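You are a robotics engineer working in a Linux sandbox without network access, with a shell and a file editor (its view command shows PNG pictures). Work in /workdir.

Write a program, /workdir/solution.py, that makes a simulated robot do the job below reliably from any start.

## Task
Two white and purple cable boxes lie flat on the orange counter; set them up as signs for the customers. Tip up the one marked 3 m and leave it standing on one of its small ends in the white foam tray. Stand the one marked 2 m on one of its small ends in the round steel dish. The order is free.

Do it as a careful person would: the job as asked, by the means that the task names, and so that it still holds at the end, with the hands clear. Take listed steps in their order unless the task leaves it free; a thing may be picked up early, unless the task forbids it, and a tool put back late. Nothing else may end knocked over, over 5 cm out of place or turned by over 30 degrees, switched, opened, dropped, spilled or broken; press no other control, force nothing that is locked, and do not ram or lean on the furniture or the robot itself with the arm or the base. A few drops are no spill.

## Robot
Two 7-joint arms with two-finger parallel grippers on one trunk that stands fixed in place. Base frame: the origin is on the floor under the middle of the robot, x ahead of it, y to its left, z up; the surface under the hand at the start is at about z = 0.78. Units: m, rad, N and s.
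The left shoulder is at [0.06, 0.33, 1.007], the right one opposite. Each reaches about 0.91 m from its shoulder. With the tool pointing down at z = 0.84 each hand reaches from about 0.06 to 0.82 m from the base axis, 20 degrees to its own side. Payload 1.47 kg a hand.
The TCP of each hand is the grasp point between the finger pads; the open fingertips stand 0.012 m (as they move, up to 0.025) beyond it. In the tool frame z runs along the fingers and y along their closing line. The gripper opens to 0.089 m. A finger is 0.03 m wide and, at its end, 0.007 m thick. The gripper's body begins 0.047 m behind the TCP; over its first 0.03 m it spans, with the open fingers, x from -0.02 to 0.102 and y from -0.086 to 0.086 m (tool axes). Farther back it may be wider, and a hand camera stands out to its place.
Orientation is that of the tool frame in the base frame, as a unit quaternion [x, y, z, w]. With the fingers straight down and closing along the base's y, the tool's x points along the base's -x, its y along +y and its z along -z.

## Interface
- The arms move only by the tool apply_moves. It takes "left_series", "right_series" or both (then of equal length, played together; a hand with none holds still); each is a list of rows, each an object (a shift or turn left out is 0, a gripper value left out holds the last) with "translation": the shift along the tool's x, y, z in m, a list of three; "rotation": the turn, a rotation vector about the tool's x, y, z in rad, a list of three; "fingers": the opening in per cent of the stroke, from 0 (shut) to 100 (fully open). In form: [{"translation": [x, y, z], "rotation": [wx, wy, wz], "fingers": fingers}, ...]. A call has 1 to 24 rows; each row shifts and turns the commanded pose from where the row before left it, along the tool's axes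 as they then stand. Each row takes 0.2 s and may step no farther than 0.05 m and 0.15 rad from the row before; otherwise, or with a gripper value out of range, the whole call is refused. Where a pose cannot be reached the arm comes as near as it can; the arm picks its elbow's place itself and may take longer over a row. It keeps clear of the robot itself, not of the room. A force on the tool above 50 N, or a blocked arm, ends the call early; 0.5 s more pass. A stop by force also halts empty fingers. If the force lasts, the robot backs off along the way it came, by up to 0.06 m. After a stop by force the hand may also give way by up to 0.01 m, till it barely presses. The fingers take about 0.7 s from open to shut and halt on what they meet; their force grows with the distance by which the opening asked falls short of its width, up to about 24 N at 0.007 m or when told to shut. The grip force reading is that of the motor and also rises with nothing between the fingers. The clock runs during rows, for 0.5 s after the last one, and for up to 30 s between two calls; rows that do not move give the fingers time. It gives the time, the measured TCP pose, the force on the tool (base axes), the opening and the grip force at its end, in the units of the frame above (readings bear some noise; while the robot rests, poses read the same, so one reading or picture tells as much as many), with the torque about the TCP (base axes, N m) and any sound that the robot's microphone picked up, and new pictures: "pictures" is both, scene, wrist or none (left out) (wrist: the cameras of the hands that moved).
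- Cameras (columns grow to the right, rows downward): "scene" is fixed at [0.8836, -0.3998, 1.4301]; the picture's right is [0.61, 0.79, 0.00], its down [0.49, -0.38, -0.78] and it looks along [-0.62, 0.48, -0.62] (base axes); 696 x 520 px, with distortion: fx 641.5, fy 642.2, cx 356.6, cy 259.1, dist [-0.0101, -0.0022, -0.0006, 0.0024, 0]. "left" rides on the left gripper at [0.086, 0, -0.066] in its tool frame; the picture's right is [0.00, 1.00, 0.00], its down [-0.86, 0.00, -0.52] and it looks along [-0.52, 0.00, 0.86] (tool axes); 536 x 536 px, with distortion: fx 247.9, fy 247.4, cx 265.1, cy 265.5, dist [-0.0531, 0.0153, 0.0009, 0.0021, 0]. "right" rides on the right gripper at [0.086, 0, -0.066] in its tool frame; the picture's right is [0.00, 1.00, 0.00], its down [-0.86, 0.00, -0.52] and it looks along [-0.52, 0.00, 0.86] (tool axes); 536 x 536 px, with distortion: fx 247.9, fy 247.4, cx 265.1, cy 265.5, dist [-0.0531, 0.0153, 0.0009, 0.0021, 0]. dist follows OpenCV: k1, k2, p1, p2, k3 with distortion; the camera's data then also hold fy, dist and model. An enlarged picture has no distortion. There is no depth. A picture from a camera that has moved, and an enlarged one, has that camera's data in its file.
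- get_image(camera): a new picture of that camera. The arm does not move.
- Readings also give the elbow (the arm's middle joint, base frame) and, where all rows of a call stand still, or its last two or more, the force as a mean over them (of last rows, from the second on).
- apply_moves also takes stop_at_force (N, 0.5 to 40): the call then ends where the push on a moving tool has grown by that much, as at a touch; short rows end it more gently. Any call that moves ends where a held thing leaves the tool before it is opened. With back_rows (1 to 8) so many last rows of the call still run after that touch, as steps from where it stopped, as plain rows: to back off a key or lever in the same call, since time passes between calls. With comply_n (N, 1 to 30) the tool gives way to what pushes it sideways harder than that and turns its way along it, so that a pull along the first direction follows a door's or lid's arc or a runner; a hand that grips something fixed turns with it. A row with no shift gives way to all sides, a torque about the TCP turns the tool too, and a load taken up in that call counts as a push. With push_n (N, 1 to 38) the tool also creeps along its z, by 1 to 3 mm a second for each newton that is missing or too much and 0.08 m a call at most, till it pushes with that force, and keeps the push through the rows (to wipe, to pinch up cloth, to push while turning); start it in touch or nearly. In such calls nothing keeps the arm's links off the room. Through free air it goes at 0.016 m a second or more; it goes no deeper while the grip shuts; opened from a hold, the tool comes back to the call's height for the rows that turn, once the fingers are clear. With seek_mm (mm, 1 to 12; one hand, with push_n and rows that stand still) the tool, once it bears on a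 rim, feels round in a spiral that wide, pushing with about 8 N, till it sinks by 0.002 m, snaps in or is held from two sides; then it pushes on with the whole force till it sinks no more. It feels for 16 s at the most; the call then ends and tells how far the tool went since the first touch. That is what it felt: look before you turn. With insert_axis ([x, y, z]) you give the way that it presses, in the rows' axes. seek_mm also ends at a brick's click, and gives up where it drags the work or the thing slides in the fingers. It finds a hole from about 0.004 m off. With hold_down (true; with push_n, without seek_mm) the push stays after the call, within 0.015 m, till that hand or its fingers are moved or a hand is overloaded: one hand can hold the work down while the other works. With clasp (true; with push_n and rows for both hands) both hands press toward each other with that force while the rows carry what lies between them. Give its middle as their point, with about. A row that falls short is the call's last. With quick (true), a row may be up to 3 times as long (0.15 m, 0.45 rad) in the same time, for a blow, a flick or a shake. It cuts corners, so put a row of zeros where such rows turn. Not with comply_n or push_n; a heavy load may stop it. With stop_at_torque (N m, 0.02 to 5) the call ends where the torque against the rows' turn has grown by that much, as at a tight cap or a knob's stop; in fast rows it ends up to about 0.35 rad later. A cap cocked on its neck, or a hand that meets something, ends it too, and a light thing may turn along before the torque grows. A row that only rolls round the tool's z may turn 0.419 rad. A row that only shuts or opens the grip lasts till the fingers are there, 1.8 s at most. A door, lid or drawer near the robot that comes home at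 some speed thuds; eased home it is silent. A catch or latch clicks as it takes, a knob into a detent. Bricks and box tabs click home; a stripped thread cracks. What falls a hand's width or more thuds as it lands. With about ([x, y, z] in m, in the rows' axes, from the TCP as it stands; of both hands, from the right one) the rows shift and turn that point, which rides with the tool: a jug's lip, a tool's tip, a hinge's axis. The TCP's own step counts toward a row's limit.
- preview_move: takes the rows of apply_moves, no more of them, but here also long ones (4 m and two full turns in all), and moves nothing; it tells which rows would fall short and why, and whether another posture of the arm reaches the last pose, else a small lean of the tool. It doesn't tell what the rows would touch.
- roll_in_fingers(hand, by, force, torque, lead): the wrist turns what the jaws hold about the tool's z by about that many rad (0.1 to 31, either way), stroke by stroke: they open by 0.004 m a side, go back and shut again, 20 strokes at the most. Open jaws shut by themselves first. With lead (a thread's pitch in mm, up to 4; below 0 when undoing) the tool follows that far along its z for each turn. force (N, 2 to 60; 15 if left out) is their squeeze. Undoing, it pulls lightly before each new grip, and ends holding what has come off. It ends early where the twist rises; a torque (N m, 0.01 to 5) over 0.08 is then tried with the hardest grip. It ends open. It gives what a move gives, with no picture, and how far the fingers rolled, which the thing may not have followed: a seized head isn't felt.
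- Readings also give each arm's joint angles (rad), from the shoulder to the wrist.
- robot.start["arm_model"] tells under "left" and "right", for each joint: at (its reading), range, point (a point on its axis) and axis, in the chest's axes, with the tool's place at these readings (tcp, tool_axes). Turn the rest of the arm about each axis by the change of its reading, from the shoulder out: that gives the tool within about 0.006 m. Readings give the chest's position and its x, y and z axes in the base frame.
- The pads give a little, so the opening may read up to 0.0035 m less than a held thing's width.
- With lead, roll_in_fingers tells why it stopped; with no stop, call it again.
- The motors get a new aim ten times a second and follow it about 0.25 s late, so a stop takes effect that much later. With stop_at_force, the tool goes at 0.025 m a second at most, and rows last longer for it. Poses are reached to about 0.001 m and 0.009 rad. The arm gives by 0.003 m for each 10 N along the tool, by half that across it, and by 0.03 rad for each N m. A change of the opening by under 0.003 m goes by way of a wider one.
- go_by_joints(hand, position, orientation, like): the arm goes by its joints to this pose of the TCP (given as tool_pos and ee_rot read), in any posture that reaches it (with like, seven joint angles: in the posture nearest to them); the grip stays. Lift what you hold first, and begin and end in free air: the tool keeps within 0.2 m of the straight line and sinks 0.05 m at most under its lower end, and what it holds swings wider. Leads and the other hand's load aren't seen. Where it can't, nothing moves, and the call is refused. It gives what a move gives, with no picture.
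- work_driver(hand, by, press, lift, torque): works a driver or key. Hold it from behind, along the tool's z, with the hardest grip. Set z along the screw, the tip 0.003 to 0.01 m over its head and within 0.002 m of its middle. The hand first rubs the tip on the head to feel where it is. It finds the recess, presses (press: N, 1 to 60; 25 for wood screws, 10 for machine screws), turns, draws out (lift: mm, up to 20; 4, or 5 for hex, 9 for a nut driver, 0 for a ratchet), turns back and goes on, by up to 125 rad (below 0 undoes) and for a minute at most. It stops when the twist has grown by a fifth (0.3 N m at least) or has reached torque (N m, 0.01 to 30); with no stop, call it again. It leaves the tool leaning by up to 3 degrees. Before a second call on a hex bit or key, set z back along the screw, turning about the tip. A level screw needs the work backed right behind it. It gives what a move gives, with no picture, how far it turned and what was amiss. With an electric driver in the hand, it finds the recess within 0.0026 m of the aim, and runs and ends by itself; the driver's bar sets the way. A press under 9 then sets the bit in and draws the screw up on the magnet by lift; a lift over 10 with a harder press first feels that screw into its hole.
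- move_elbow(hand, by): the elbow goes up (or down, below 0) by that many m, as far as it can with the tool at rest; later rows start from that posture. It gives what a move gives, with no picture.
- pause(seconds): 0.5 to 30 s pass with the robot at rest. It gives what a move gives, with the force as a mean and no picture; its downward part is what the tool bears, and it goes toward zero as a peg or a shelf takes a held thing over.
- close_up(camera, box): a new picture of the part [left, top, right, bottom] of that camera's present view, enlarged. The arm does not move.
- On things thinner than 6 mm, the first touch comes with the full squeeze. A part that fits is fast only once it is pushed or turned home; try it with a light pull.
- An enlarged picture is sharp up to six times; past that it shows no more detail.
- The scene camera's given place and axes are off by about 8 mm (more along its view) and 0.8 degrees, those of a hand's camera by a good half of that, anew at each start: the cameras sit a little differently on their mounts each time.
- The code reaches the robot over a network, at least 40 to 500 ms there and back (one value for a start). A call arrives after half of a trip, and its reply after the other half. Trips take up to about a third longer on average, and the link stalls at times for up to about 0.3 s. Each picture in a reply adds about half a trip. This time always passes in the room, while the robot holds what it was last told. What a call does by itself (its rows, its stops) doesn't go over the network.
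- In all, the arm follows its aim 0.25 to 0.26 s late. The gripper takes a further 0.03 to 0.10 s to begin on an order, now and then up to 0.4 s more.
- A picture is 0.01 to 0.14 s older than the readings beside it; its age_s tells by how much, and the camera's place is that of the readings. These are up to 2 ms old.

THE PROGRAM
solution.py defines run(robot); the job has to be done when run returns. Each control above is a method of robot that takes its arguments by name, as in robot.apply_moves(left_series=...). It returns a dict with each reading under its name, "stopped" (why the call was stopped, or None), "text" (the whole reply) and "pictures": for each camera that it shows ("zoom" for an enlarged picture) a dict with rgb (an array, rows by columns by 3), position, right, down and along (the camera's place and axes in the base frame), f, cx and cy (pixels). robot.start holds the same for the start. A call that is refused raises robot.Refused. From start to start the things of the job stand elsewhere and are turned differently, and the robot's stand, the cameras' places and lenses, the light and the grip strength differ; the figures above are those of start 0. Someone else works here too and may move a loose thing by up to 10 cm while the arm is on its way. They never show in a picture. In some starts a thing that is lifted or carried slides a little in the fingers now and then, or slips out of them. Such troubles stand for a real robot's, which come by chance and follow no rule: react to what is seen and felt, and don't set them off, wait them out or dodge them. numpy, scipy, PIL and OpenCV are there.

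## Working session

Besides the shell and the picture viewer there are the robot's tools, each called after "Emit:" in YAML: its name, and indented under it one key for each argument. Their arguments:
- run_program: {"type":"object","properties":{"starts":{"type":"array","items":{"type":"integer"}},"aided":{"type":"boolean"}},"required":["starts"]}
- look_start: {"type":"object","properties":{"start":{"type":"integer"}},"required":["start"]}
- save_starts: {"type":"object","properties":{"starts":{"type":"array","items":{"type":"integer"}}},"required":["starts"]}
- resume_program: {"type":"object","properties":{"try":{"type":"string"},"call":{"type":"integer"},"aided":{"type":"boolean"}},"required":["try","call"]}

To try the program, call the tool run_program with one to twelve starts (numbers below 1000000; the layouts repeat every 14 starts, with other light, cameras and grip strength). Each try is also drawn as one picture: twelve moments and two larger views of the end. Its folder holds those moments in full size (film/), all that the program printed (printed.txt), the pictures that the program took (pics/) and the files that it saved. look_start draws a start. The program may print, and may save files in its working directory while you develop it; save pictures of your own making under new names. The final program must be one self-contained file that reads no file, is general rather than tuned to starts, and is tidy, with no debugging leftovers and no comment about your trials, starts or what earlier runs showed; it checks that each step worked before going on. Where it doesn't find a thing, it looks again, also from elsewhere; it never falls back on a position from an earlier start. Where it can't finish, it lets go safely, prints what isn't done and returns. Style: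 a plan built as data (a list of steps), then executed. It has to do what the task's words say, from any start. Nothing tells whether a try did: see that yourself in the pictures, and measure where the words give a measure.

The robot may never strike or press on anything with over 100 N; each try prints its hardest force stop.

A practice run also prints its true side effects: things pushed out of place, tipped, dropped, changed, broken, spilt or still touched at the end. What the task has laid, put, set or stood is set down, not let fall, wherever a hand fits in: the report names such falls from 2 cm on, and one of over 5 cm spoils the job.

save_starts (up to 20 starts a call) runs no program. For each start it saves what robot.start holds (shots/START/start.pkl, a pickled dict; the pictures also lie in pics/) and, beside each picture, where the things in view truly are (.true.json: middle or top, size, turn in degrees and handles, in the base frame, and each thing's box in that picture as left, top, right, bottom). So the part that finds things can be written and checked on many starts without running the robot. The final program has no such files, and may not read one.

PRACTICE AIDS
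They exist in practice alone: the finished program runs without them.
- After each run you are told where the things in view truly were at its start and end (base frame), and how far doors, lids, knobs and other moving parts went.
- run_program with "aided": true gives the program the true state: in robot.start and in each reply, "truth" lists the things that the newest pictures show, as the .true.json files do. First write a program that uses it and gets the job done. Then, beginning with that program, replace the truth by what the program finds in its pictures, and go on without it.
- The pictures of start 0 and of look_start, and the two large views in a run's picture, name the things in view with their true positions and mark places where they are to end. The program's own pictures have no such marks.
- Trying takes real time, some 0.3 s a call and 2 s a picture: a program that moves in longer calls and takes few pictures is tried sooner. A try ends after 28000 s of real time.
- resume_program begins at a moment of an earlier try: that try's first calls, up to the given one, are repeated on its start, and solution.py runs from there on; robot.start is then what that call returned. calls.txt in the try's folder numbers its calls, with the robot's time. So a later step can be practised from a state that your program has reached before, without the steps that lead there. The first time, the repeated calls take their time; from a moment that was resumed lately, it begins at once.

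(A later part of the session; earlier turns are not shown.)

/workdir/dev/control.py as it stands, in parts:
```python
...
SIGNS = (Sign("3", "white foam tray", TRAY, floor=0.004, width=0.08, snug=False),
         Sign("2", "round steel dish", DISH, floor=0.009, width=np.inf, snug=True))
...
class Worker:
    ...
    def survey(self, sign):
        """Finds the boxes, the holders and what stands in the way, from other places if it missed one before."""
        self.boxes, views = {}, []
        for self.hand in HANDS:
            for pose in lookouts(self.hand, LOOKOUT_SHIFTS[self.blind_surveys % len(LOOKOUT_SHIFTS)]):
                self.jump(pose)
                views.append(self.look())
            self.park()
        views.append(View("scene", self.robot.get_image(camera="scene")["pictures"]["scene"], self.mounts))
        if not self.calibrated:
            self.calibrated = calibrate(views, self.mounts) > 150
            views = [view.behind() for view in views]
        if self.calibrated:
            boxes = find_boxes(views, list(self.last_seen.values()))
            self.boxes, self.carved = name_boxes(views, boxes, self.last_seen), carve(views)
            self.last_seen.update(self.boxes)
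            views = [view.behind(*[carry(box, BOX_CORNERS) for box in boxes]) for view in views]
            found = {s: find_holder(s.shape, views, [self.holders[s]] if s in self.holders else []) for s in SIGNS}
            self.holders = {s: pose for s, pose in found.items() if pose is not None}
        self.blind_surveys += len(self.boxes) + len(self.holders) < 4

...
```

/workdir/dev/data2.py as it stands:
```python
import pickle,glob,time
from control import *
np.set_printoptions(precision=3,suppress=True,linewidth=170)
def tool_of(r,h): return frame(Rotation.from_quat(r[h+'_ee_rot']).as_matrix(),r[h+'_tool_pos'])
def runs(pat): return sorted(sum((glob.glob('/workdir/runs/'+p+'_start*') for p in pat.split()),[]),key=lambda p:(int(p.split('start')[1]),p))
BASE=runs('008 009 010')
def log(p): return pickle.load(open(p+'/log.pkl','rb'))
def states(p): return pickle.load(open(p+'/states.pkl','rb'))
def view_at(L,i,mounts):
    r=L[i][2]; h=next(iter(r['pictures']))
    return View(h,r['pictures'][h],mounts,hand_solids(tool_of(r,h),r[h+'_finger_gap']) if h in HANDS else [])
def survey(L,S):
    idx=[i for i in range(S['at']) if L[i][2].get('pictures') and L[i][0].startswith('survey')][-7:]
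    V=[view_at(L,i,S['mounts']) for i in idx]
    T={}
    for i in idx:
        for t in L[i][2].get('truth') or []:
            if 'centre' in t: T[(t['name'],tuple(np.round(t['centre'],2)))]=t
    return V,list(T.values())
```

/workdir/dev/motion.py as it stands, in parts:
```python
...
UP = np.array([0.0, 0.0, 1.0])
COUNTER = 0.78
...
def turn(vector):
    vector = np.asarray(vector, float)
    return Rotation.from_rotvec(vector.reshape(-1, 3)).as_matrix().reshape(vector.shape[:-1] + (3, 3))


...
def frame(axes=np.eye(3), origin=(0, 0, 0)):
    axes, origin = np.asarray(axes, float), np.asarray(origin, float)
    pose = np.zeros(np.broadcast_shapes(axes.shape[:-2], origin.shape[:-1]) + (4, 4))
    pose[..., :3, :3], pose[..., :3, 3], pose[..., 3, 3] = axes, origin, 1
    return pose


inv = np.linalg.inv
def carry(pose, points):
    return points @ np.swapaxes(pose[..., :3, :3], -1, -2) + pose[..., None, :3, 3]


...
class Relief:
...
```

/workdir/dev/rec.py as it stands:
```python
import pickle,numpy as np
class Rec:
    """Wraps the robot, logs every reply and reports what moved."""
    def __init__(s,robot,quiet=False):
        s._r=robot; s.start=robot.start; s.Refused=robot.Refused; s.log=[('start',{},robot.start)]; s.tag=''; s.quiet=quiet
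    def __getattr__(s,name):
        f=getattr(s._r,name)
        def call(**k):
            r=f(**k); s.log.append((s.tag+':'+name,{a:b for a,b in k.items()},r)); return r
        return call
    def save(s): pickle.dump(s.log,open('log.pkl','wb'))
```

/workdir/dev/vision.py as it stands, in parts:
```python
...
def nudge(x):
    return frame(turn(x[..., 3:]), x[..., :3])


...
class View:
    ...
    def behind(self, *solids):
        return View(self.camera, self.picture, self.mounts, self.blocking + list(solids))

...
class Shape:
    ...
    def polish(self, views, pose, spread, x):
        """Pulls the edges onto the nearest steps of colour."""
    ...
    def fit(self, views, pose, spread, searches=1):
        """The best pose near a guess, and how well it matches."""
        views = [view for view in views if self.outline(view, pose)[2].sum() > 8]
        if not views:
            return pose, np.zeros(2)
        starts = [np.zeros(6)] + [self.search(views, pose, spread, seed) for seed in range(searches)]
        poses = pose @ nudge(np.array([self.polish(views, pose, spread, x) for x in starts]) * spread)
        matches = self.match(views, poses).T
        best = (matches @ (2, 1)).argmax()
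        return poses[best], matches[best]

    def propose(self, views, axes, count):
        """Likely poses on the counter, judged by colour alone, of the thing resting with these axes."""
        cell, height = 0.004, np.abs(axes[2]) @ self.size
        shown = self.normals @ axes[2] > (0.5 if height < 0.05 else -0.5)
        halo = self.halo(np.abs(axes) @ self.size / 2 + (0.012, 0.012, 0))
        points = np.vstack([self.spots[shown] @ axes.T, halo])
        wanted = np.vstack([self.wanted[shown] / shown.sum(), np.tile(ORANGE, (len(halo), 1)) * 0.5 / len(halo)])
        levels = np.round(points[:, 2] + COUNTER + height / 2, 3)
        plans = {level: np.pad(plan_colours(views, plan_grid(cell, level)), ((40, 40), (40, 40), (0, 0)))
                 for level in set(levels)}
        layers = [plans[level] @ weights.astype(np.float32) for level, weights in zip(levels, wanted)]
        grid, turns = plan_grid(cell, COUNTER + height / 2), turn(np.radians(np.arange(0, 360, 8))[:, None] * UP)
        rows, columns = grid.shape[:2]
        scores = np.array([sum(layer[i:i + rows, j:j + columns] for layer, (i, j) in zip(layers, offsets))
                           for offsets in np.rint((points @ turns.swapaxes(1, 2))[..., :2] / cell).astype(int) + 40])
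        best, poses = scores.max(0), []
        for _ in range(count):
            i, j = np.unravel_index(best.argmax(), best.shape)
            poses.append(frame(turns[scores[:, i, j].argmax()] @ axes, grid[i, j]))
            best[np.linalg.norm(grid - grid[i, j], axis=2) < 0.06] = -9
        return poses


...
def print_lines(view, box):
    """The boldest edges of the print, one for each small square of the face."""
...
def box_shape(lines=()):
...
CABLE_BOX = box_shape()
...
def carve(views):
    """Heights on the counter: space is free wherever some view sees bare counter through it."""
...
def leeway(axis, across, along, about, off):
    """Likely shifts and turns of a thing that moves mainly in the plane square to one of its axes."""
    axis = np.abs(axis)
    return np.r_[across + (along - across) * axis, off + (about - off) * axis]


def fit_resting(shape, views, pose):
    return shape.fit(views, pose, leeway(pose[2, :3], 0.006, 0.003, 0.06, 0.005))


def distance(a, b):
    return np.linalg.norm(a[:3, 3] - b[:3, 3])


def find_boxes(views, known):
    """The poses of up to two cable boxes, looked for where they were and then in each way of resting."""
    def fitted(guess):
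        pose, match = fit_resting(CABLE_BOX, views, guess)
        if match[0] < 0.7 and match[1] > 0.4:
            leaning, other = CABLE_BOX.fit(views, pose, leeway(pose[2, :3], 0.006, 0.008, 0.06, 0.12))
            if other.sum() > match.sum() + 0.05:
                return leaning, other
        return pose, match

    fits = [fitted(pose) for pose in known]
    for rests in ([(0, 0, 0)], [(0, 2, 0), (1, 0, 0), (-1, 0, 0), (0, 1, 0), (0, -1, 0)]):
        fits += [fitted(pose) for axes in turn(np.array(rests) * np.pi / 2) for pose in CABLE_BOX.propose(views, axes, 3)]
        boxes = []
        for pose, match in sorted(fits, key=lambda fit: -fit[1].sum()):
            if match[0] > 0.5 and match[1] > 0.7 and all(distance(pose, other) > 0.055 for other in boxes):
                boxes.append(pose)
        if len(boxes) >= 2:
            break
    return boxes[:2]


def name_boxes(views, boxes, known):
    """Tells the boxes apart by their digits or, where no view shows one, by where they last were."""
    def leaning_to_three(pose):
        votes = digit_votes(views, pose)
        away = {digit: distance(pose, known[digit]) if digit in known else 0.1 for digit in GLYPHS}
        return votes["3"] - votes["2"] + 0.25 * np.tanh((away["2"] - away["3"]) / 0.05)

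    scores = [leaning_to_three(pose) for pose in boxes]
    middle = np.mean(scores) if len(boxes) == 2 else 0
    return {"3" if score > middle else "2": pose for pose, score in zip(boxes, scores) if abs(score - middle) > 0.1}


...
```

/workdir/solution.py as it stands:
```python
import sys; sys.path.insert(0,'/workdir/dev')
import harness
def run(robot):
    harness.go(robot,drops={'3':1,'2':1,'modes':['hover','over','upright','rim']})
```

View /workdir/dev/g.png

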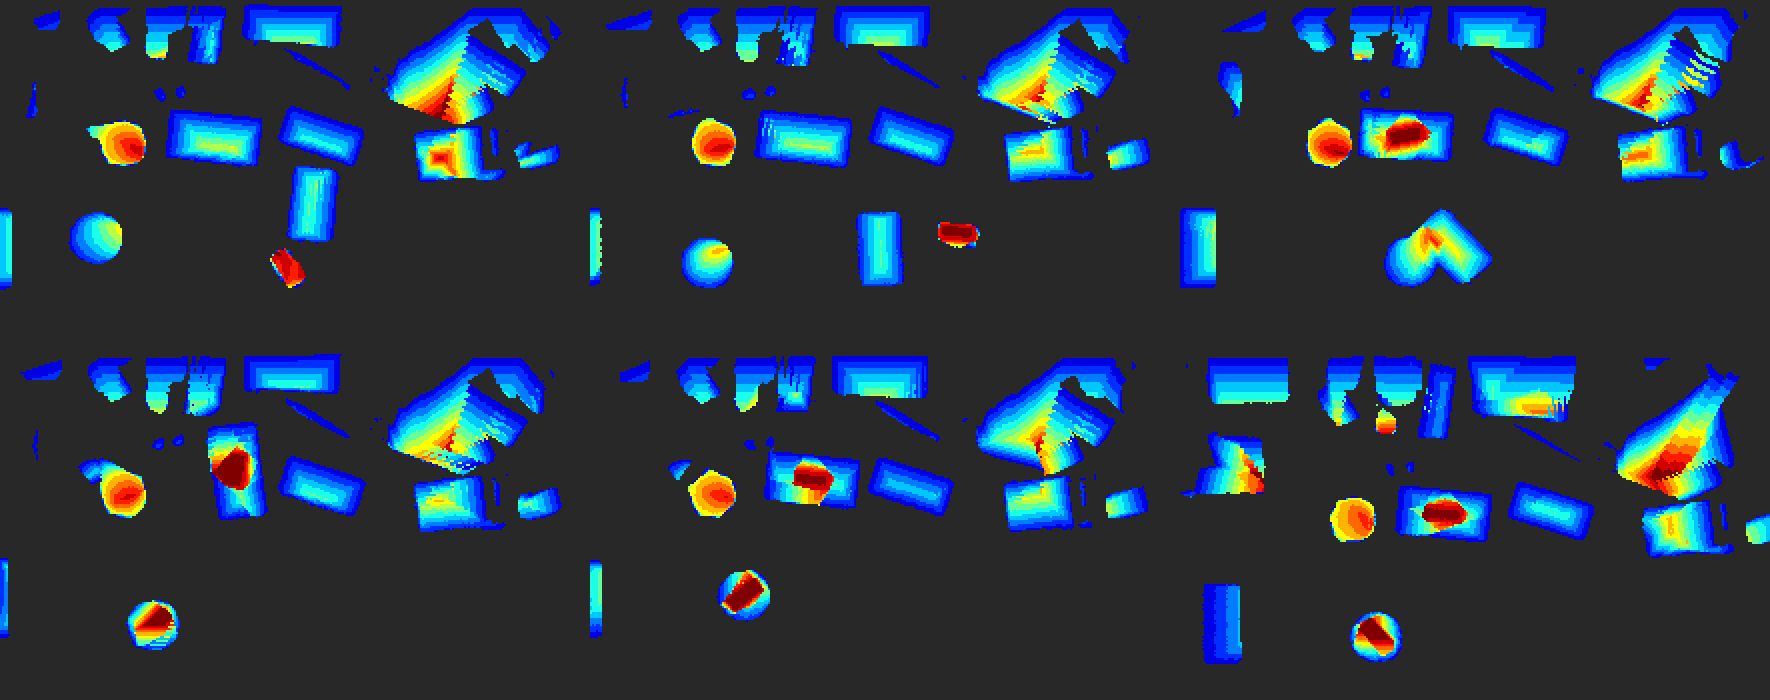

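```bash
cd /workdir/dev; python3 - <<'EOF'
s=open('vision.py').read()
s=s.replace('''        poses = pose @ nudge(np.array([self.polish(views, pose, spread, x) for x in starts]) * spread)
        matches = self.match(views, poses).T
        best = (matches @ (2, 1)).argmax()
''','''        ends = np.array([self.polish(views, pose, spread, x) for x in starts])
        poses = pose @ nudge(ends * spread)
        matches = self.match(views, poses).T
        best = (matches @ (3, 0.5) - 0.04 * (ends * ends).sum(1)).argmax()
''')
old=s[s.index('def find_boxes('):s.index('def name_boxes(')]
new='''def fit_box(views, guess):
    """Fits a box that rests level or, if that matches poorly, one that leans on something."""
    pose, match = fit_resting(CABLE_BOX, views, guess)
    if match[0] < 0.7 and match[1] > 0.4:
        leaning, other = CABLE_BOX.fit(views, pose, leeway(pose[2, :3], 0.008, 0.008, 0.08, 0.15), searches=2)
        if other.sum() > match.sum() + 0.05:
            return leaning, other
    return pose, match


def propose_upright(views, carved):
    """For each tall thing on the counter, the likeliest pose of a box standing there."""
    _, _, sizes, middles = cv2.connectedComponentsWithStats((carved > COUNTER + 0.13).astype(np.uint8))
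    axes = turn(np.radians(np.arange(0, 360, 12))[:, None, None] * UP) @ turn([[np.pi / 2, 0, 0], [-np.pi / 2, 0, 0]])
    for middle in middles[1:][sizes[1:, cv2.CC_STAT_AREA] > 40]:
        poses = frame(axes.reshape(-1, 3, 3), np.r_[Relief.ORIGIN + middle[::-1] * Relief.CELL, COUNTER + 0.075])
        yield poses[(CABLE_BOX.match(views, poses, 0).T @ (3, 1)).argmax()]


def find_boxes(views, carved, known):
    """Up to two cable boxes: where they were, face up or upright, and failing that face down or on edge."""
    fits = [fit_box(views, guess) for guess in (*known, *propose_upright(views, carved))]
    for rolls in ([0], [np.pi, np.pi / 2, -np.pi / 2]):
        fits += [fit_box(views, guess) for roll in rolls for guess in CABLE_BOX.propose(views, turn([0, roll, 0]), 3)]
        found = []
        for pose, (edge, colour) in sorted(fits, key=lambda fit: -fit[1].sum()):
            apart = all(distance(pose, other) > 0.055 for other, _ in found)
            if apart and edge > 0.47 - 0.12 * abs(pose[2, 1]) and colour > 0.7:
                found.append((pose, colour))
        if sum(colour > 0.78 for _, colour in found) >= 2:
            break
    return [pose for pose, _ in found[:2]]


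'''
s=s.replace(old,new)
s=s.replace('''        shown = self.normals @ axes[2] > (0.5 if height < 0.05 else -0.5)
''','''        shown = self.normals @ axes[2] > (0.5 if height < 0.05 else -0.5)
''')
open('vision.py','w').write(s)

s=open('control.py').read()
s=s.replace('''            boxes = find_boxes(views, list(self.last_seen.values()))
            self.boxes, self.carved = name_boxes(views, boxes, self.last_seen), carve(views)
''','''            self.carved = carve(views)
            boxes = find_boxes(views, self.carved, self.last_seen.values())
            self.boxes = name_boxes(views, boxes, self.last_seen)
''')
open('control.py','w').write(s)
EOF
cat > t20.py <<'EOF'
from data2 import *
import sys,re
def tilt(q): return np.degrees(np.arccos(np.clip(q[2,2],-1,1)))
for p in [f'/workdir/runs/{n}' for n in sys.argv[1:]]:
    L=log(p); SS=states(p); mounts=SS[-1]['mounts']; shape=None; seqs=0
    for i,(tag,k,r) in enumerate(L):
        tag=tag.split(':')[0]
        if not r.get('pictures') or tag not in('take_hold','tip_up','set_down'): continue
        h=next(iter(r['pictures'])); T=tool_of(r,h)
        if abs(r[h+'_finger_gap']-0.07)>0.005: shape=None if tag=='take_hold' else shape; continue
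        S=[S for S in SS if S['at']<=i][-1]; v=view_at(L,i,mounts)
        B=[t for t in r['truth'] if t['name']=='boxed cable']
        if not B: continue
        t=min(B,key=lambda t:np.linalg.norm(np.array(t['centre'])-T[:3,3]))
        if tag=='take_hold':
            seqs+=1
            if seqs>3: break
            d,g=min(S['boxes'].items(),key=lambda b:distance(b[1],T))
            box,m=fit_resting(CABLE_BOX,[v],g); shape=box_shape(print_lines(v,box)); held=inv(T)@box; print(); print(p[-11:],i,'face',g[2,2].round(),end=': ')
        elif shape is not None:
            sign=[s for s in SIGNS if s.digit==d][0]
            low='force' in (L[i-1][2].get('stopped') or '')
            if low: v=v.behind(carry(S['holders'][d],sign.shape.points))
            box,m=shape.fit([v],T@held,leeway(held[1,:3],0.011,0.001,0.12,0.01),searches=4); held=inv(T)@box
            if low: print('LOW',end='')
        else: continue
        print(f" {m[0]:.2f}({1000*np.linalg.norm(box[:3,3]-t['centre']):.0f},{tilt(box)-t['tilt']:+.0f})",end='',flush=True)
EOF
timeout 570 python3 t20.py 013_start9 013_start1 013_start12 013_start7 012_start14 012_start13 012_start2 009_start2 008_start0
```

```text
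/013_start9 27 face 1.0:  0.80(1,+0) 0.84(1,+0) 0.81(1,-0) 0.77(1,+1)
/013_start9 65 face -1.0:  0.79(1,-0) 0.78(2,-0) 0.72(2,+0) 0.56(2,+0)LOW 0.44(20,+1) 0.32(18,+1)
/013_start9 105 face -1.0:  0.76(1,-0) 0.78(1,-0) 0.74(1,-0) 0.54(1,-0)LOW 0.46(20,+5) 0.35(17,+2)
/013_start1 27 face 1.0:  0.78(2,+0) 0.87(1,+0) 0.84(2,+0) 0.81(2,+1)
/013_start1 65 face -1.0:  0.79(0,-0) 0.77(1,-0) 0.65(2,+1) 0.63(3,+1)LOW 0.00(3,+1) 0.41(23,+1)
/013_start1 105 face -1.0:  0.73(1,-0) 0.79(1,-0) 0.67(2,-0) 0.61(3,+1)LOW 0.00(3,+1) 0.43(3,-0)
013_start12 50 face 1.0:  0.78(2,+0) 0.85(3,+0) 0.81(2,-0) 0.78(2,+1)
013_start12 84 face 0.0:  0.48(3,-0)
013_start12 112 face 0.0:  0.46(3,-0)
/013_start7 27 face 1.0:  0.80(1,+0) 0.86(2,+0) 0.79(1,+1) 0.79(1,+1)
/013_start7 62 face -0.0:  0.56(1,+0) 0.82(1,+0) 0.82(1,+1) 0.82(1,+0)LOW 0.83(1,+0)
/013_start7 98 face 1.0:  0.80(1,+0) 0.85(1,+0) 0.85(1,+0) 0.80(1,+0)
012_start14 50 face 1.0:  0.80(2,+0) 0.82(2,+0)
012_start14 82 face 1.0:  0.79(2,+0) 0.85(2,+0) 0.83(2,+0) 0.79(1,+1)LOW 0.82(1,+1)
012_start14 120 face 1.0:  0.79(2,+0) 0.86(2,+0) 0.80(2,+0) 0.78(2,-0) 0.77(2,+0)LOW 0.73(2,+1)
012_start13 50 face 1.0:  0.79(2,+0) 0.85(2,+0) 0.84(1,+0) 0.78(3,-0) 0.78(2,+0)LOW 0.81(2,+0)
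012_start13 88 face 1.0:  0.80(2,+0) 0.85(2,+0) 0.83(3,+0) 0.78(2,+0)LOW 0.82(2,+1)
/012_start2 27 face 1.0:  0.81(1,+0) 0.86(1,+0) 0.82(1,-0) 0.78(1,+1) 0.78(1,+0)LOW 0.80(2,+0)
/012_start2 65 face 1.0:  0.80(1,+0) 0.86(1,+0)
/012_start2 119 face 1.0:  0.79(1,+0) 0.87(1,+0)
/009_start2 27 face 1.0:  0.84(1,+0) 0.86(1,+0) 0.80(1,-0) 0.75(2,-0) 0.75(1,-1) 0.75(1,-0)LOW 0.79(1,-1)
/009_start2 67 face 1.0:  0.83(1,+0) 0.85(1,+0) 0.85(0,-0)
/009_start2 100 face 1.0:  0.82(1,+0) 0.86(2,+0) 0.84(1,-0) 0.74(1,-0) 0.75(1,-1)LOW 0.79(1,-1)
/008_start0 49 face 1.0:  0.83(2,+1) 0.85(2,+1) 0.83(1,+1) 0.79(2,+1)LOW 0.81(2,+1)
/008_start0 87 face 1.0:  0.83(1,+0) 0.83(1,+0) 0.83(1,-0) 0.79(2,-0)LOW 0.80(2,+0) 0.79(1,-0)LOW 0.79(2,+0) 0.79(2,-0)LOW 0.80(1,+0) 0.79(1,-0)LOW 0.80(1,+0) 0.79(1,-0)LOW 0.80(1,+0) 0.78(1,-0)LOW 0.79(1,+0) 0.79(2,-0)LOW 0.80(2,+0) 0.76(2,+0)
```

```bash
cd /workdir && ls dev runs && wc -l dev/*.py && cat dev/build.py dev/solution_dev.py dev/harness.py
```

```text
dev:
__pycache__
aid.py
aided1.py
base.py
build.py
calls.py
control.py
data.py
data2.py
explore1.py
final.py
g.png
harness.py
kin.py
log.png
m_left0.png
m_left1.png
m_left2.png
m_right0.png
m_right1.png
m_right2.png
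m_scene0.png
m_scene1.png
m_scene2.png
mont.py
motion.py
motion_old.py
rec.py
showcarve.py
showlog.py
solution_dev.py
t1.py
t10.py
t11.py
t12.py
t13.py
t14.py
t15.py
t16.py
t17.py
t18.py
t19.py
t2.py
t20.py
t3.py
t4.py
t5.py
t6.py
t7.py
t8.py
t9.py
truth.py
vision.py

runs:
002_start0
003_start0
004_start0
004_start1
004_start2
005_start10
005_start3
005_start4
005_start5
005_start6
005_start7
005_start8
005_start9
006_start4
007_start11
007_start12
007_start13
007_start14
007_start15
007_start16
007_start2
007_start6
008_start0
009_start1
009_start2
009_start3
009_start4
009_start5
009_start6
010_start10
010_start11
010_start12
010_start13
010_start7
010_start8
010_start9
011_start0
011_start1
011_start2
011_start3
011_start4
011_start5
011_start6
011_start7
012_start10
012_start13
012_start14
012_start2
012_start3
012_start6
012_start8
013_start1
013_start12
013_start18
013_start4
013_start7
013_start9
    20 dev/aid.py
    95 dev/aided1.py
    38 dev/base.py
    24 dev/build.py
    14 dev/calls.py
   276 dev/control.py
    28 dev/data.py
    19 dev/data2.py
    53 dev/explore1.py
   949 dev/final.py
    81 dev/harness.py
    24 dev/kin.py
    18 dev/mont.py
   241 dev/motion.py
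   222 dev/motion_old.py
    11 dev/rec.py
    20 dev/showcarve.py
     9 dev/showlog.py
     4 dev/solution_dev.py
    17 dev/t1.py
    12 dev/t10.py
     9 dev/t11.py
    17 dev/t12.py
    14 dev/t13.py
    16 dev/t14.py
    16 dev/t15.py
    13 dev/t16.py
    15 dev/t17.py
    15 dev/t18.py
    22 dev/t19.py
    12 dev/t2.py
    27 dev/t20.py
    13 dev/t3.py
     4 dev/t4.py
    25 dev/t5.py
    10 dev/t6.py
    26 dev/t7.py
    15 dev/t8.py
    23 dev/t9.py
    18 dev/truth.py
   442 dev/vision.py
  2927 total
"""Joins the three dev modules into the single-file program."""
import re,sys
HEAD='''"""Stands the 3 m cable box in the foam tray and the 2 m box in the steel dish.

The hand cameras survey the counter, models of the things are fitted to the pictures, and a way is planned for
the arm that reaches best. The job is a list of steps; each checks its result, and a setback leads to a new survey.
Poses are 4 x 4 matrices in the base frame. A box's x runs across it, y to its purple end, z out of its printed face.
"""
import itertools
from collections import Counter, namedtuple
from functools import cached_property

import cv2
import numpy as np
from scipy.optimize import least_squares
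from scipy.spatial.transform import Rotation
'''
parts=[]
for name,title in (('motion','Geometry and planning'),('vision','Seeing'),('control','The job')):
    lines=[l for l in open(f'/workdir/dev/{name}.py').read().splitlines() if not re.match(r'(import|from) ',l)]
    parts.append(f'# {title} '.ljust(100,'-')+'\n\n'+'\n'.join(lines).strip('\n')+'\n')
text=HEAD+'\n'+'\n\n'.join(parts)
open(sys.argv[1] if len(sys.argv)>1 else '/workdir/solution.py','w').write(text)
print(len(text.splitlines()),'lines; longest',max(map(len,text.splitlines())))
import sys; sys.path.insert(0,'/workdir/dev')
import harness
def run(robot):
    harness.go(robot)
"""Dev only: runs control.run with logging."""
import sys, time, pickle, contextlib, traceback
import numpy as np
import control
from control import *
from rec import Rec

def describe(pose):
    return np.round(pose[:3,3],4).tolist(), round(float(np.degrees(np.arctan2(pose[1,0],pose[0,0]))),1), round(float(np.degrees(np.arccos(np.clip(pose[2,2],-1,1)))),1)

def inject(r,plan_drops):
    """Dev only: lets the box go somewhere on the carry."""
    import os
    rng=np.random.default_rng(int(os.getcwd().split('start')[-1].split('/')[0]))
    left={s.digit:plan_drops.get(s.digit,0) for s in SIGNS}
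    tip=Worker.tip_up
    def tip_up(self,sign):
        if left[sign.digit]<=0: return tip(self,sign)
        left[sign.digit]-=1
        if plan_drops.get('modes'):
            mode=plan_drops['modes'][(int(os.getcwd().split('start')[-1])+(sign.digit=='2'))%len(plan_drops['modes'])]
            start=(self.tool@self.held)[:3,3].copy(); tip(self,sign); box=self.tool@self.held
            if mode in('upright','over'):
                self.move([shifted(self.tool,0.02*UP)])
                self.move([shifted(self.tool,(start-box[:3,3])*(0.8,0.8,0))]); box=self.tool@self.held
                self.move([shifted(self.tool,(0.875-box[2,3])*UP)]); box=self.tool@self.held
            if mode in('over','knock'):
                self.move([frame(box[:3,:3]@turn([np.radians(22)*self.way.end[1],0,0]),box[:3,3])@inv(self.held)])
            if mode=='rim':
                self.move([shifted(self.tool,box[:3,0]*0.022+box[:3,2]*0.012)])
            self.send([{'fingers':100},{},{},{}]); self.look()
            print('## dropped',mode,sign.digit,[(t['centre'],t.get('tilt'),t.get('yaw')) for t in self.state.get('truth',[]) if t['name']=='boxed cable'])
            raise Setback('injected drop')
        at=int(rng.integers(8,29)); over=self.way.over
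        self.travel([shifted(self.tool,(over[0,2,3]-self.tool[2,3])*UP)])
        path=[self.tool]
        for pose in over[1:at+1]: path+=between(path[-1],pose)
        path+=list(over[at+1:at+3])
        rows=rows_through(path); rows[max(len(rows)-4,0)]['fingers']=84
        for i in range(0,len(rows),24): self.send(rows[i:i+24])
        self.send([{'fingers':0}]); self.look()
        print('## dropped',sign.digit,'at',at,[(t['centre'],t.get('tilt'),t.get('yaw')) for t in self.state.get('truth',[]) if t['name']=='boxed cable'])
        self.last_seen[sign.digit]=over[14 if at>14 else 0]@self.held
        raise Setback('injected drop')
    control.TRANSFER=tuple(tip_up if f is tip else f for f in control.TRANSFER)

def go(robot, keep=True, drops={}):
    r=Rec(robot); inject(r,drops)
    states=[]
    def execute(worker, plan, setbacks):
        for step, sign in plan:
            r.tag=step.__name__; n0=len(r.log); c0=time.process_time()
            try:
                step(worker, sign)
                ok=True
            except (Setback, robot.Refused) as trouble:
                print('!!',step.__name__, sign and sign.digit, repr(trouble)); setbacks[sign]+=1; ok=False
            print(f'-- {step.__name__} {sign and sign.digit} calls {n0}-{len(r.log)-1} t={worker.state["t"]:.1f} cpu={time.process_time()-c0:.1f}',flush=True)
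            if step.__name__=='survey':
                for d,p in worker.boxes.items(): print('   box',d,*describe(p))
                for s,p in worker.holders.items(): print('   holder',s.holder,*describe(p))
                for t in {tuple(t['centre']):t for _,_,x in r.log[n0:] for t in x.get('truth') or [] if t['name']=='boxed cable'}.values(): print('   TRUE',t['centre'],t.get('yaw'),t.get('tilt'),t['foot_top_z'])
                states.append(dict(at=len(r.log),carved=worker.carved,mounts=dict(worker.mounts),boxes=dict(worker.boxes),holders={s.digit:p for s,p in worker.holders.items()}))
            if step.__name__=='reach_over' and ok:
                w=worker.way; print('   way',w.hand,'cost',round(float(w.cost),2),'end',w.end[1],'tcp',w.grasp[:3,3].round(3).tolist(),'lean',round(float(np.degrees(np.arcsin(abs(w.grasp[1,2]))))),'of',len(worker.ways),'rank',[i for i,x in enumerate(worker.ways) if x is w])
            if not ok: return False
        return True
    control.execute=execute
    fit=Shape.fit
    def loud(self,views,pose,spread,**k):
        p,m=fit(self,views,pose,spread,**k)
        if r.tag not in ('survey',): print(f'      fit call {len(r.log)-1} size {self.size[1]:.2f} match {m.round(2)} moved {1000*distance(p,pose):.1f}',*describe(p))
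        return p,m
    Shape.fit=loud
    with open('out.txt','w') as f, contextlib.redirect_stdout(f):
        try: control.run(r)
        except Exception: traceback.print_exc(file=f)
    if keep:
        r.save(); pickle.dump(states,open('states.pkl','wb'))
    lines=open('out.txt').read().splitlines()
    print('\n'.join(l for l in lines if l.startswith('!!') or not l.startswith((' ','--'))))
```

```bash
cd /workdir && cat dev/control.py
```

```text
from vision import *

Sign = namedtuple("Sign", "digit holder shape floor width snug")
SIGNS = (Sign("3", "white foam tray", TRAY, floor=0.004, width=0.08, snug=False),
         Sign("2", "round steel dish", DISH, floor=0.009, width=np.inf, snug=True))
ROUNDS = 14
STROKE = 0.089
HAND_CAMERA = np.array([0.086, 0.0, -0.066])
LOOKOUTS = ((0.38, 0.2, 0.3, 0.0), (0.5, 0.32, np.pi / 2, 0.55), (0.6, 0.14, np.pi, 0.3))
LOOKOUT_SHIFTS = ((0.0, 0.0), (0.04, -0.1), (-0.03, 0.1))


class Setback(Exception):
    """A step didn't work; the job goes on from a new survey."""


def parking(hand):
    return tool_pose((0.2, SIDE[hand] * 0.66, 1.15), SIDE[hand] * np.pi / 2, 0)


def lookouts(hand, shift):
    for x, y, yaw, tilt in LOOKOUTS:
        pose = tool_pose((x + shift[0], SIDE[hand] * (y + shift[1]), TRANSIT), SIDE[hand] * yaw, tilt)
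        yield shifted(pose, -(pose[:3, :3] @ HAND_CAMERA) * (1, 1, 0))


def rows_through(poses):
    steps = [inv(a) @ b for a, b in zip(poses, poses[1:])]
    return [{"translation": step[:3, 3].tolist(), "rotation": turn_of(step[:3, :3]).tolist()} for step in steps]


def stands_on(box, floor, tilt):
    """Whether a box is upright within so many degrees, with its foot down on a holder's floor."""
    return abs(box[2, 1]) > np.cos(np.radians(tilt)) and box[2, 3] - BOX[1] / 2 < COUNTER + floor + 0.006


class Worker:
    def __init__(self, robot):
        self.robot, self.state = robot, robot.start
        self.arms = {hand: Arm(robot.start, hand) for hand in HANDS}
        for hand, other in zip(HANDS, HANDS[::-1]):
            self.arms[other].avoid = self.arms[hand].skeleton(self.arms[hand].postures(parking(hand))[0])
        self.mounts, self.calibrated = dict.fromkeys(CAMERAS, np.eye(4)), False
        self.boxes, self.holders, self.last_seen, self.blind_surveys = {}, {}, {}, 0
        self.hand, self.trail, self.placed = HANDS[0], [], set()
        self.carved = self.relief = self.ways = self.way = self.shape = self.held = self.view = None

    @property
    def tool(self):
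        return frame(Rotation.from_quat(self.state[f"{self.hand}_ee_rot"]).as_matrix(), self.state[f"{self.hand}_tool_pos"])

    @property
    def gap(self):
        return self.state[f"{self.hand}_finger_gap"]

    def send(self, rows, **options):
        self.state = self.robot.apply_moves(**{f"{self.hand}_series": rows}, **options)

    def move(self, poses, step=0.04, **options):
        """Moves the hand through the poses and gives the distance by which it missed the last."""
        path = [self.tool]
        for pose in poses:
            path += between(path[-1], pose, step)
        rows = rows_through(path)
        for first in range(0, len(rows), 24):
            self.send(rows[first:first + 24], **options)
            if self.state["stopped"]:
                break
        return distance(self.tool, path[-1])

    def travel(self, poses):
        if self.move(poses) > 0.008 or self.state["stopped"]:
            raise Setback(self.state["stopped"] or f"the {self.hand} hand fell short")

    def jump(self, pose, posture=None):
        postures = self.arms[self.hand].postures(pose) if posture is None else [posture]
        like = {"like": postures[0].tolist()} if postures else {}
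        self.state = self.robot.go_by_joints(hand=self.hand, position=pose[:3, 3].tolist(),
                                             orientation=Rotation.from_matrix(pose[:3, :3]).as_quat().tolist(), **like)
        if distance(self.tool, pose) > 0.02:
            raise Setback(f"the {self.hand} arm didn't arrive")

    def park(self):
        if distance(self.tool, parking(self.hand)) > 0.02:
            if self.tool[2, 3] < TRANSIT - 0.03:
                self.move(rising(self.tool)[1:], step=0.02)
            self.jump(parking(self.hand))

    def look(self):
        self.send([{}], pictures="wrist")
        self.view = View(self.hand, self.state["pictures"][self.hand], self.mounts, hand_solids(self.tool, self.gap))
        return self.view

    def grips_box(self):
        return abs(self.gap - np.abs(self.way.grasp[:3, 1]) @ BOX) < 0.006

    def sight_held(self, sign):
        """Measures anew how the box sits in the fingers, as it may have slid, and gives its pose."""
        for wide in (1, 2):
            view = self.look()
            if not self.grips_box():
                raise Setback("the box slipped out of the fingers")
            spread = wide * leeway(self.held[1, :3], 0.011, 0.001, 0.12, 0.01)
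            box, match = self.shape.fit([view], self.tool @ self.held, spread, searches=4)
            if match[0] > 0.5:
                self.held, self.last_seen[sign.digit] = inv(self.tool) @ box, box
                return box
        raise Setback("the box in the hand can't be made out")

    def sight_holder(self, sign, box):
        """Checks that the holder is still there and gives its pose; a snug one is taken from this closer view."""
        expected, view = self.holders[sign], self.view.behind(carry(box, BOX_CORNERS))
        holder, match = fit_resting(sign.shape, [view], expected)
        if match[0] < 0.45 or distance(holder, expected) > 0.02:
            raise Setback(f"the {sign.holder} is no longer where it was")
        return holder if sign.snug else expected

    def is_set(self, sign):
        if sign not in self.placed or sign.digit not in self.boxes or sign not in self.holders:
            return False
        box = self.boxes[sign.digit]
        inside = np.abs((inv(self.holders[sign]) @ box)[:2, 3]) < sign.shape.size[:2] / 2 - BOX[2] / 2
        return inside.all() and stands_on(box, sign.floor, tilt=7)

    # The steps of the plan

    def clear_hands(self, sign):
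        """Lays a box that is still held back where it came from, and parks both hands."""
        trail, self.trail = self.trail, []
        if trail and self.grips_box():
            self.move([shifted(pose, 0.02 * UP) for pose in [self.tool] + trail[:0:-1]])
            self.move(trail[:1], step=0.004, stop_at_force=8)
        for self.hand in (self.hand, *HANDS):
            if self.gap < STROKE - 0.004:
                self.let_go(sign)
            self.park()

    def survey(self, sign):
        """Finds the boxes, the holders and what stands in the way, from other places if it missed one before."""
        self.boxes, views = {}, []
        for self.hand in HANDS:
            for pose in lookouts(self.hand, LOOKOUT_SHIFTS[self.blind_surveys % len(LOOKOUT_SHIFTS)]):
                self.jump(pose)
                views.append(self.look())
            self.park()
        views.append(View("scene", self.robot.get_image(camera="scene")["pictures"]["scene"], self.mounts))
        if not self.calibrated:
            self.calibrated = calibrate(views, self.mounts) > 150
            views = [view.behind() for view in views]
        if self.calibrated:
            self.carved = carve(views)
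            boxes = find_boxes(views, self.carved, self.last_seen.values())
            self.boxes = name_boxes(views, boxes, self.last_seen)
            self.last_seen.update(self.boxes)
            views = [view.behind(*[carry(box, BOX_CORNERS) for box in boxes]) for view in views]
            found = {s: find_holder(s.shape, views, [self.holders[s]] if s in self.holders else []) for s in SIGNS}
            self.holders = {s: pose for s, pose in found.items() if pose is not None}
        self.blind_surveys += len(self.boxes) + len(self.holders) < 4

    def plan_way(self, sign):
        if sign.digit not in self.boxes or sign not in self.holders:
            raise Setback(f"the box or the {sign.holder} wasn't found")
        things = [(CABLE_BOX, pose) for digit, pose in self.boxes.items() if digit != sign.digit]
        things += [(s.shape, pose) for s, pose in self.holders.items()]
        self.relief = relief_round(self.carved, things, self.boxes[sign.digit])
        self.ways = plan_ways(self.arms, self.boxes[sign.digit], self.holders[sign], sign, self.relief)

    def reach_over(self, sign):
        """Brings a hand high over the box, in a posture from which the robot can go the whole way."""
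        for way in self.ways[:10]:
            if way.hand != self.hand:
                self.park()
            self.hand, self.way = way.hand, way
            try:
                self.jump(way.down[0], way.posture)
            except self.robot.Refused:
                continue
            rows = rows_through([self.tool, way.down[-1], *way.over[::2], way.up[0], way.up[-1]])
            if not any("fall short" in key for key in self.robot.preview_move(**{f"{self.hand}_series": rows})):
                return
        raise Setback("no arm has a way from the box to its place")

    def take_hold(self, sign):
        """Comes down in stages, making sure of the box at each, and grips it."""
        box = self.boxes[sign.digit]
        for height, allowed in ((0.09, 0.012), (0.045, 0.005)):
            self.travel([shifted(box @ self.way.grasp, height * UP)])
            seen, match = fit_resting(CABLE_BOX, [self.look()], box)
            if match[0] < 0.55 or distance(seen, box) > allowed:
                raise Setback("the box is no longer where it was")
            votes = digit_votes([self.view], seen)
            if votes[sign.digit] < max(votes.values()) - 0.1:
                raise Setback("this box bears the other number")
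            box = frame(seen[:3, :3], np.r_[seen[:2, 3], box[2, 3]])
        if self.move([box @ self.way.grasp], step=0.005, stop_at_force=8) > 0.007:
            raise Setback("the fingers met something on the way down")
        self.placed.discard(sign)
        self.send([{"fingers": 0}])
        box, match = fit_resting(CABLE_BOX, [self.look()], seen)
        if not self.grips_box() or match[0] < 0.5:
            raise Setback("the fingers didn't get the box")
        self.shape, self.held, self.trail = box_shape(print_lines(self.view, box)), inv(self.tool) @ box, [self.tool]

    def tip_up(self, sign):
        """Lifts the box and carries it over its holder, turning it upright."""
        over = self.way.over
        lift = shifted(self.tool, (over[0, 2, 3] - self.tool[2, 3]) * UP)
        for stage, part in enumerate((lift[None], over[1:15], over[15:])):
            lack = self.relief.lack(carry(part @ self.held, BOX_SHAPE), 0.02).max() + CLEARANCE
            part = shifted(part, max(lack, 0) * UP)
            self.travel(part)
            self.trail += list(part)
            self.sight_held(sign)
            if stage == 0 and (np.abs(inv(self.held)[:3, 3]) - BOX / 2).max() > 0.004:
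                raise Setback("the box has slid to the fingertips")

    def set_down(self, sign):
        """Lines the box up over its holder and lowers it until it stands there."""
        box, hover = self.tool @ self.held, COUNTER + sign.shape.size[2] + CLEARANCE + BOX[1] / 2
        for _ in range(12):
            aim, tilt = self.sight_holder(sign, box)[:2, 3], uprighting(box, self.way.end)
            if np.linalg.norm(aim - box[:2, 3]) < (0.002 if sign.snug else 0.005) and np.linalg.norm(tilt) < np.radians(1):
                depth = box[2, 3] - BOX[1] / 2 - COUNTER - sign.floor + 0.008
                self.move([shifted(self.tool, -depth * UP)], step=0.003, stop_at_force=3)
                box = self.sight_held(sign)
                if stands_on(box, sign.floor, tilt=2.5):
                    self.trail = []
                    self.placed.add(sign)
                    return
                self.travel([shifted(self.tool, (hover - box[2, 3]) * UP)])
            else:
                self.travel([frame(turn(tilt) @ box[:3, :3], np.r_[aim, hover]) @ inv(self.held)])
            box = self.sight_held(sign)
        raise Setback(f"the box doesn't come to stand in the {sign.holder}")

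    def let_go(self, sign):
        self.send([{"fingers": min(100 * (self.gap + 0.008) / STROKE, 100)}])
        self.send([{"fingers": 100}])

    def confirm(self, sign):
        if not self.is_set(sign):
            raise Setback(f"the box isn't seen standing in the {sign.holder}")


LOOK = (Worker.clear_hands, Worker.survey)
TRANSFER = (Worker.plan_way, Worker.reach_over, Worker.take_hold, Worker.tip_up, Worker.set_down, Worker.let_go)


def build_plan(signs):
    return [(step, sign) for sign in signs for step in (*TRANSFER, *LOOK, Worker.confirm)]


def execute(worker, plan, setbacks):
    """Runs the steps in their order and tells whether all of them worked."""
    for step, sign in plan:
        try:
            step(worker, sign)
        except (Setback, worker.robot.Refused) as trouble:
            print(f"{step.__name__}{f' ({sign.digit} m)' if sign else ''}: {trouble}")
            setbacks[sign] += 1
            return False
    return True


def run(robot):
    worker, setbacks = Worker(robot), Counter()
    for _ in range(ROUNDS):
        if execute(worker, [(step, None) for step in LOOK], setbacks):
            todo = sorted((sign for sign in SIGNS if not worker.is_set(sign)), key=lambda sign: setbacks[sign] // 4)
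            if execute(worker, build_plan(todo), setbacks) and all(map(worker.is_set, SIGNS)):
                print("Both boxes stand in their places.")
                return
    execute(worker, [(Worker.clear_hands, None)], setbacks)
    for sign in SIGNS:
        if not worker.is_set(sign):
            print(f"Not done: the {sign.digit} m box doesn't stand in the {sign.holder}.")
```

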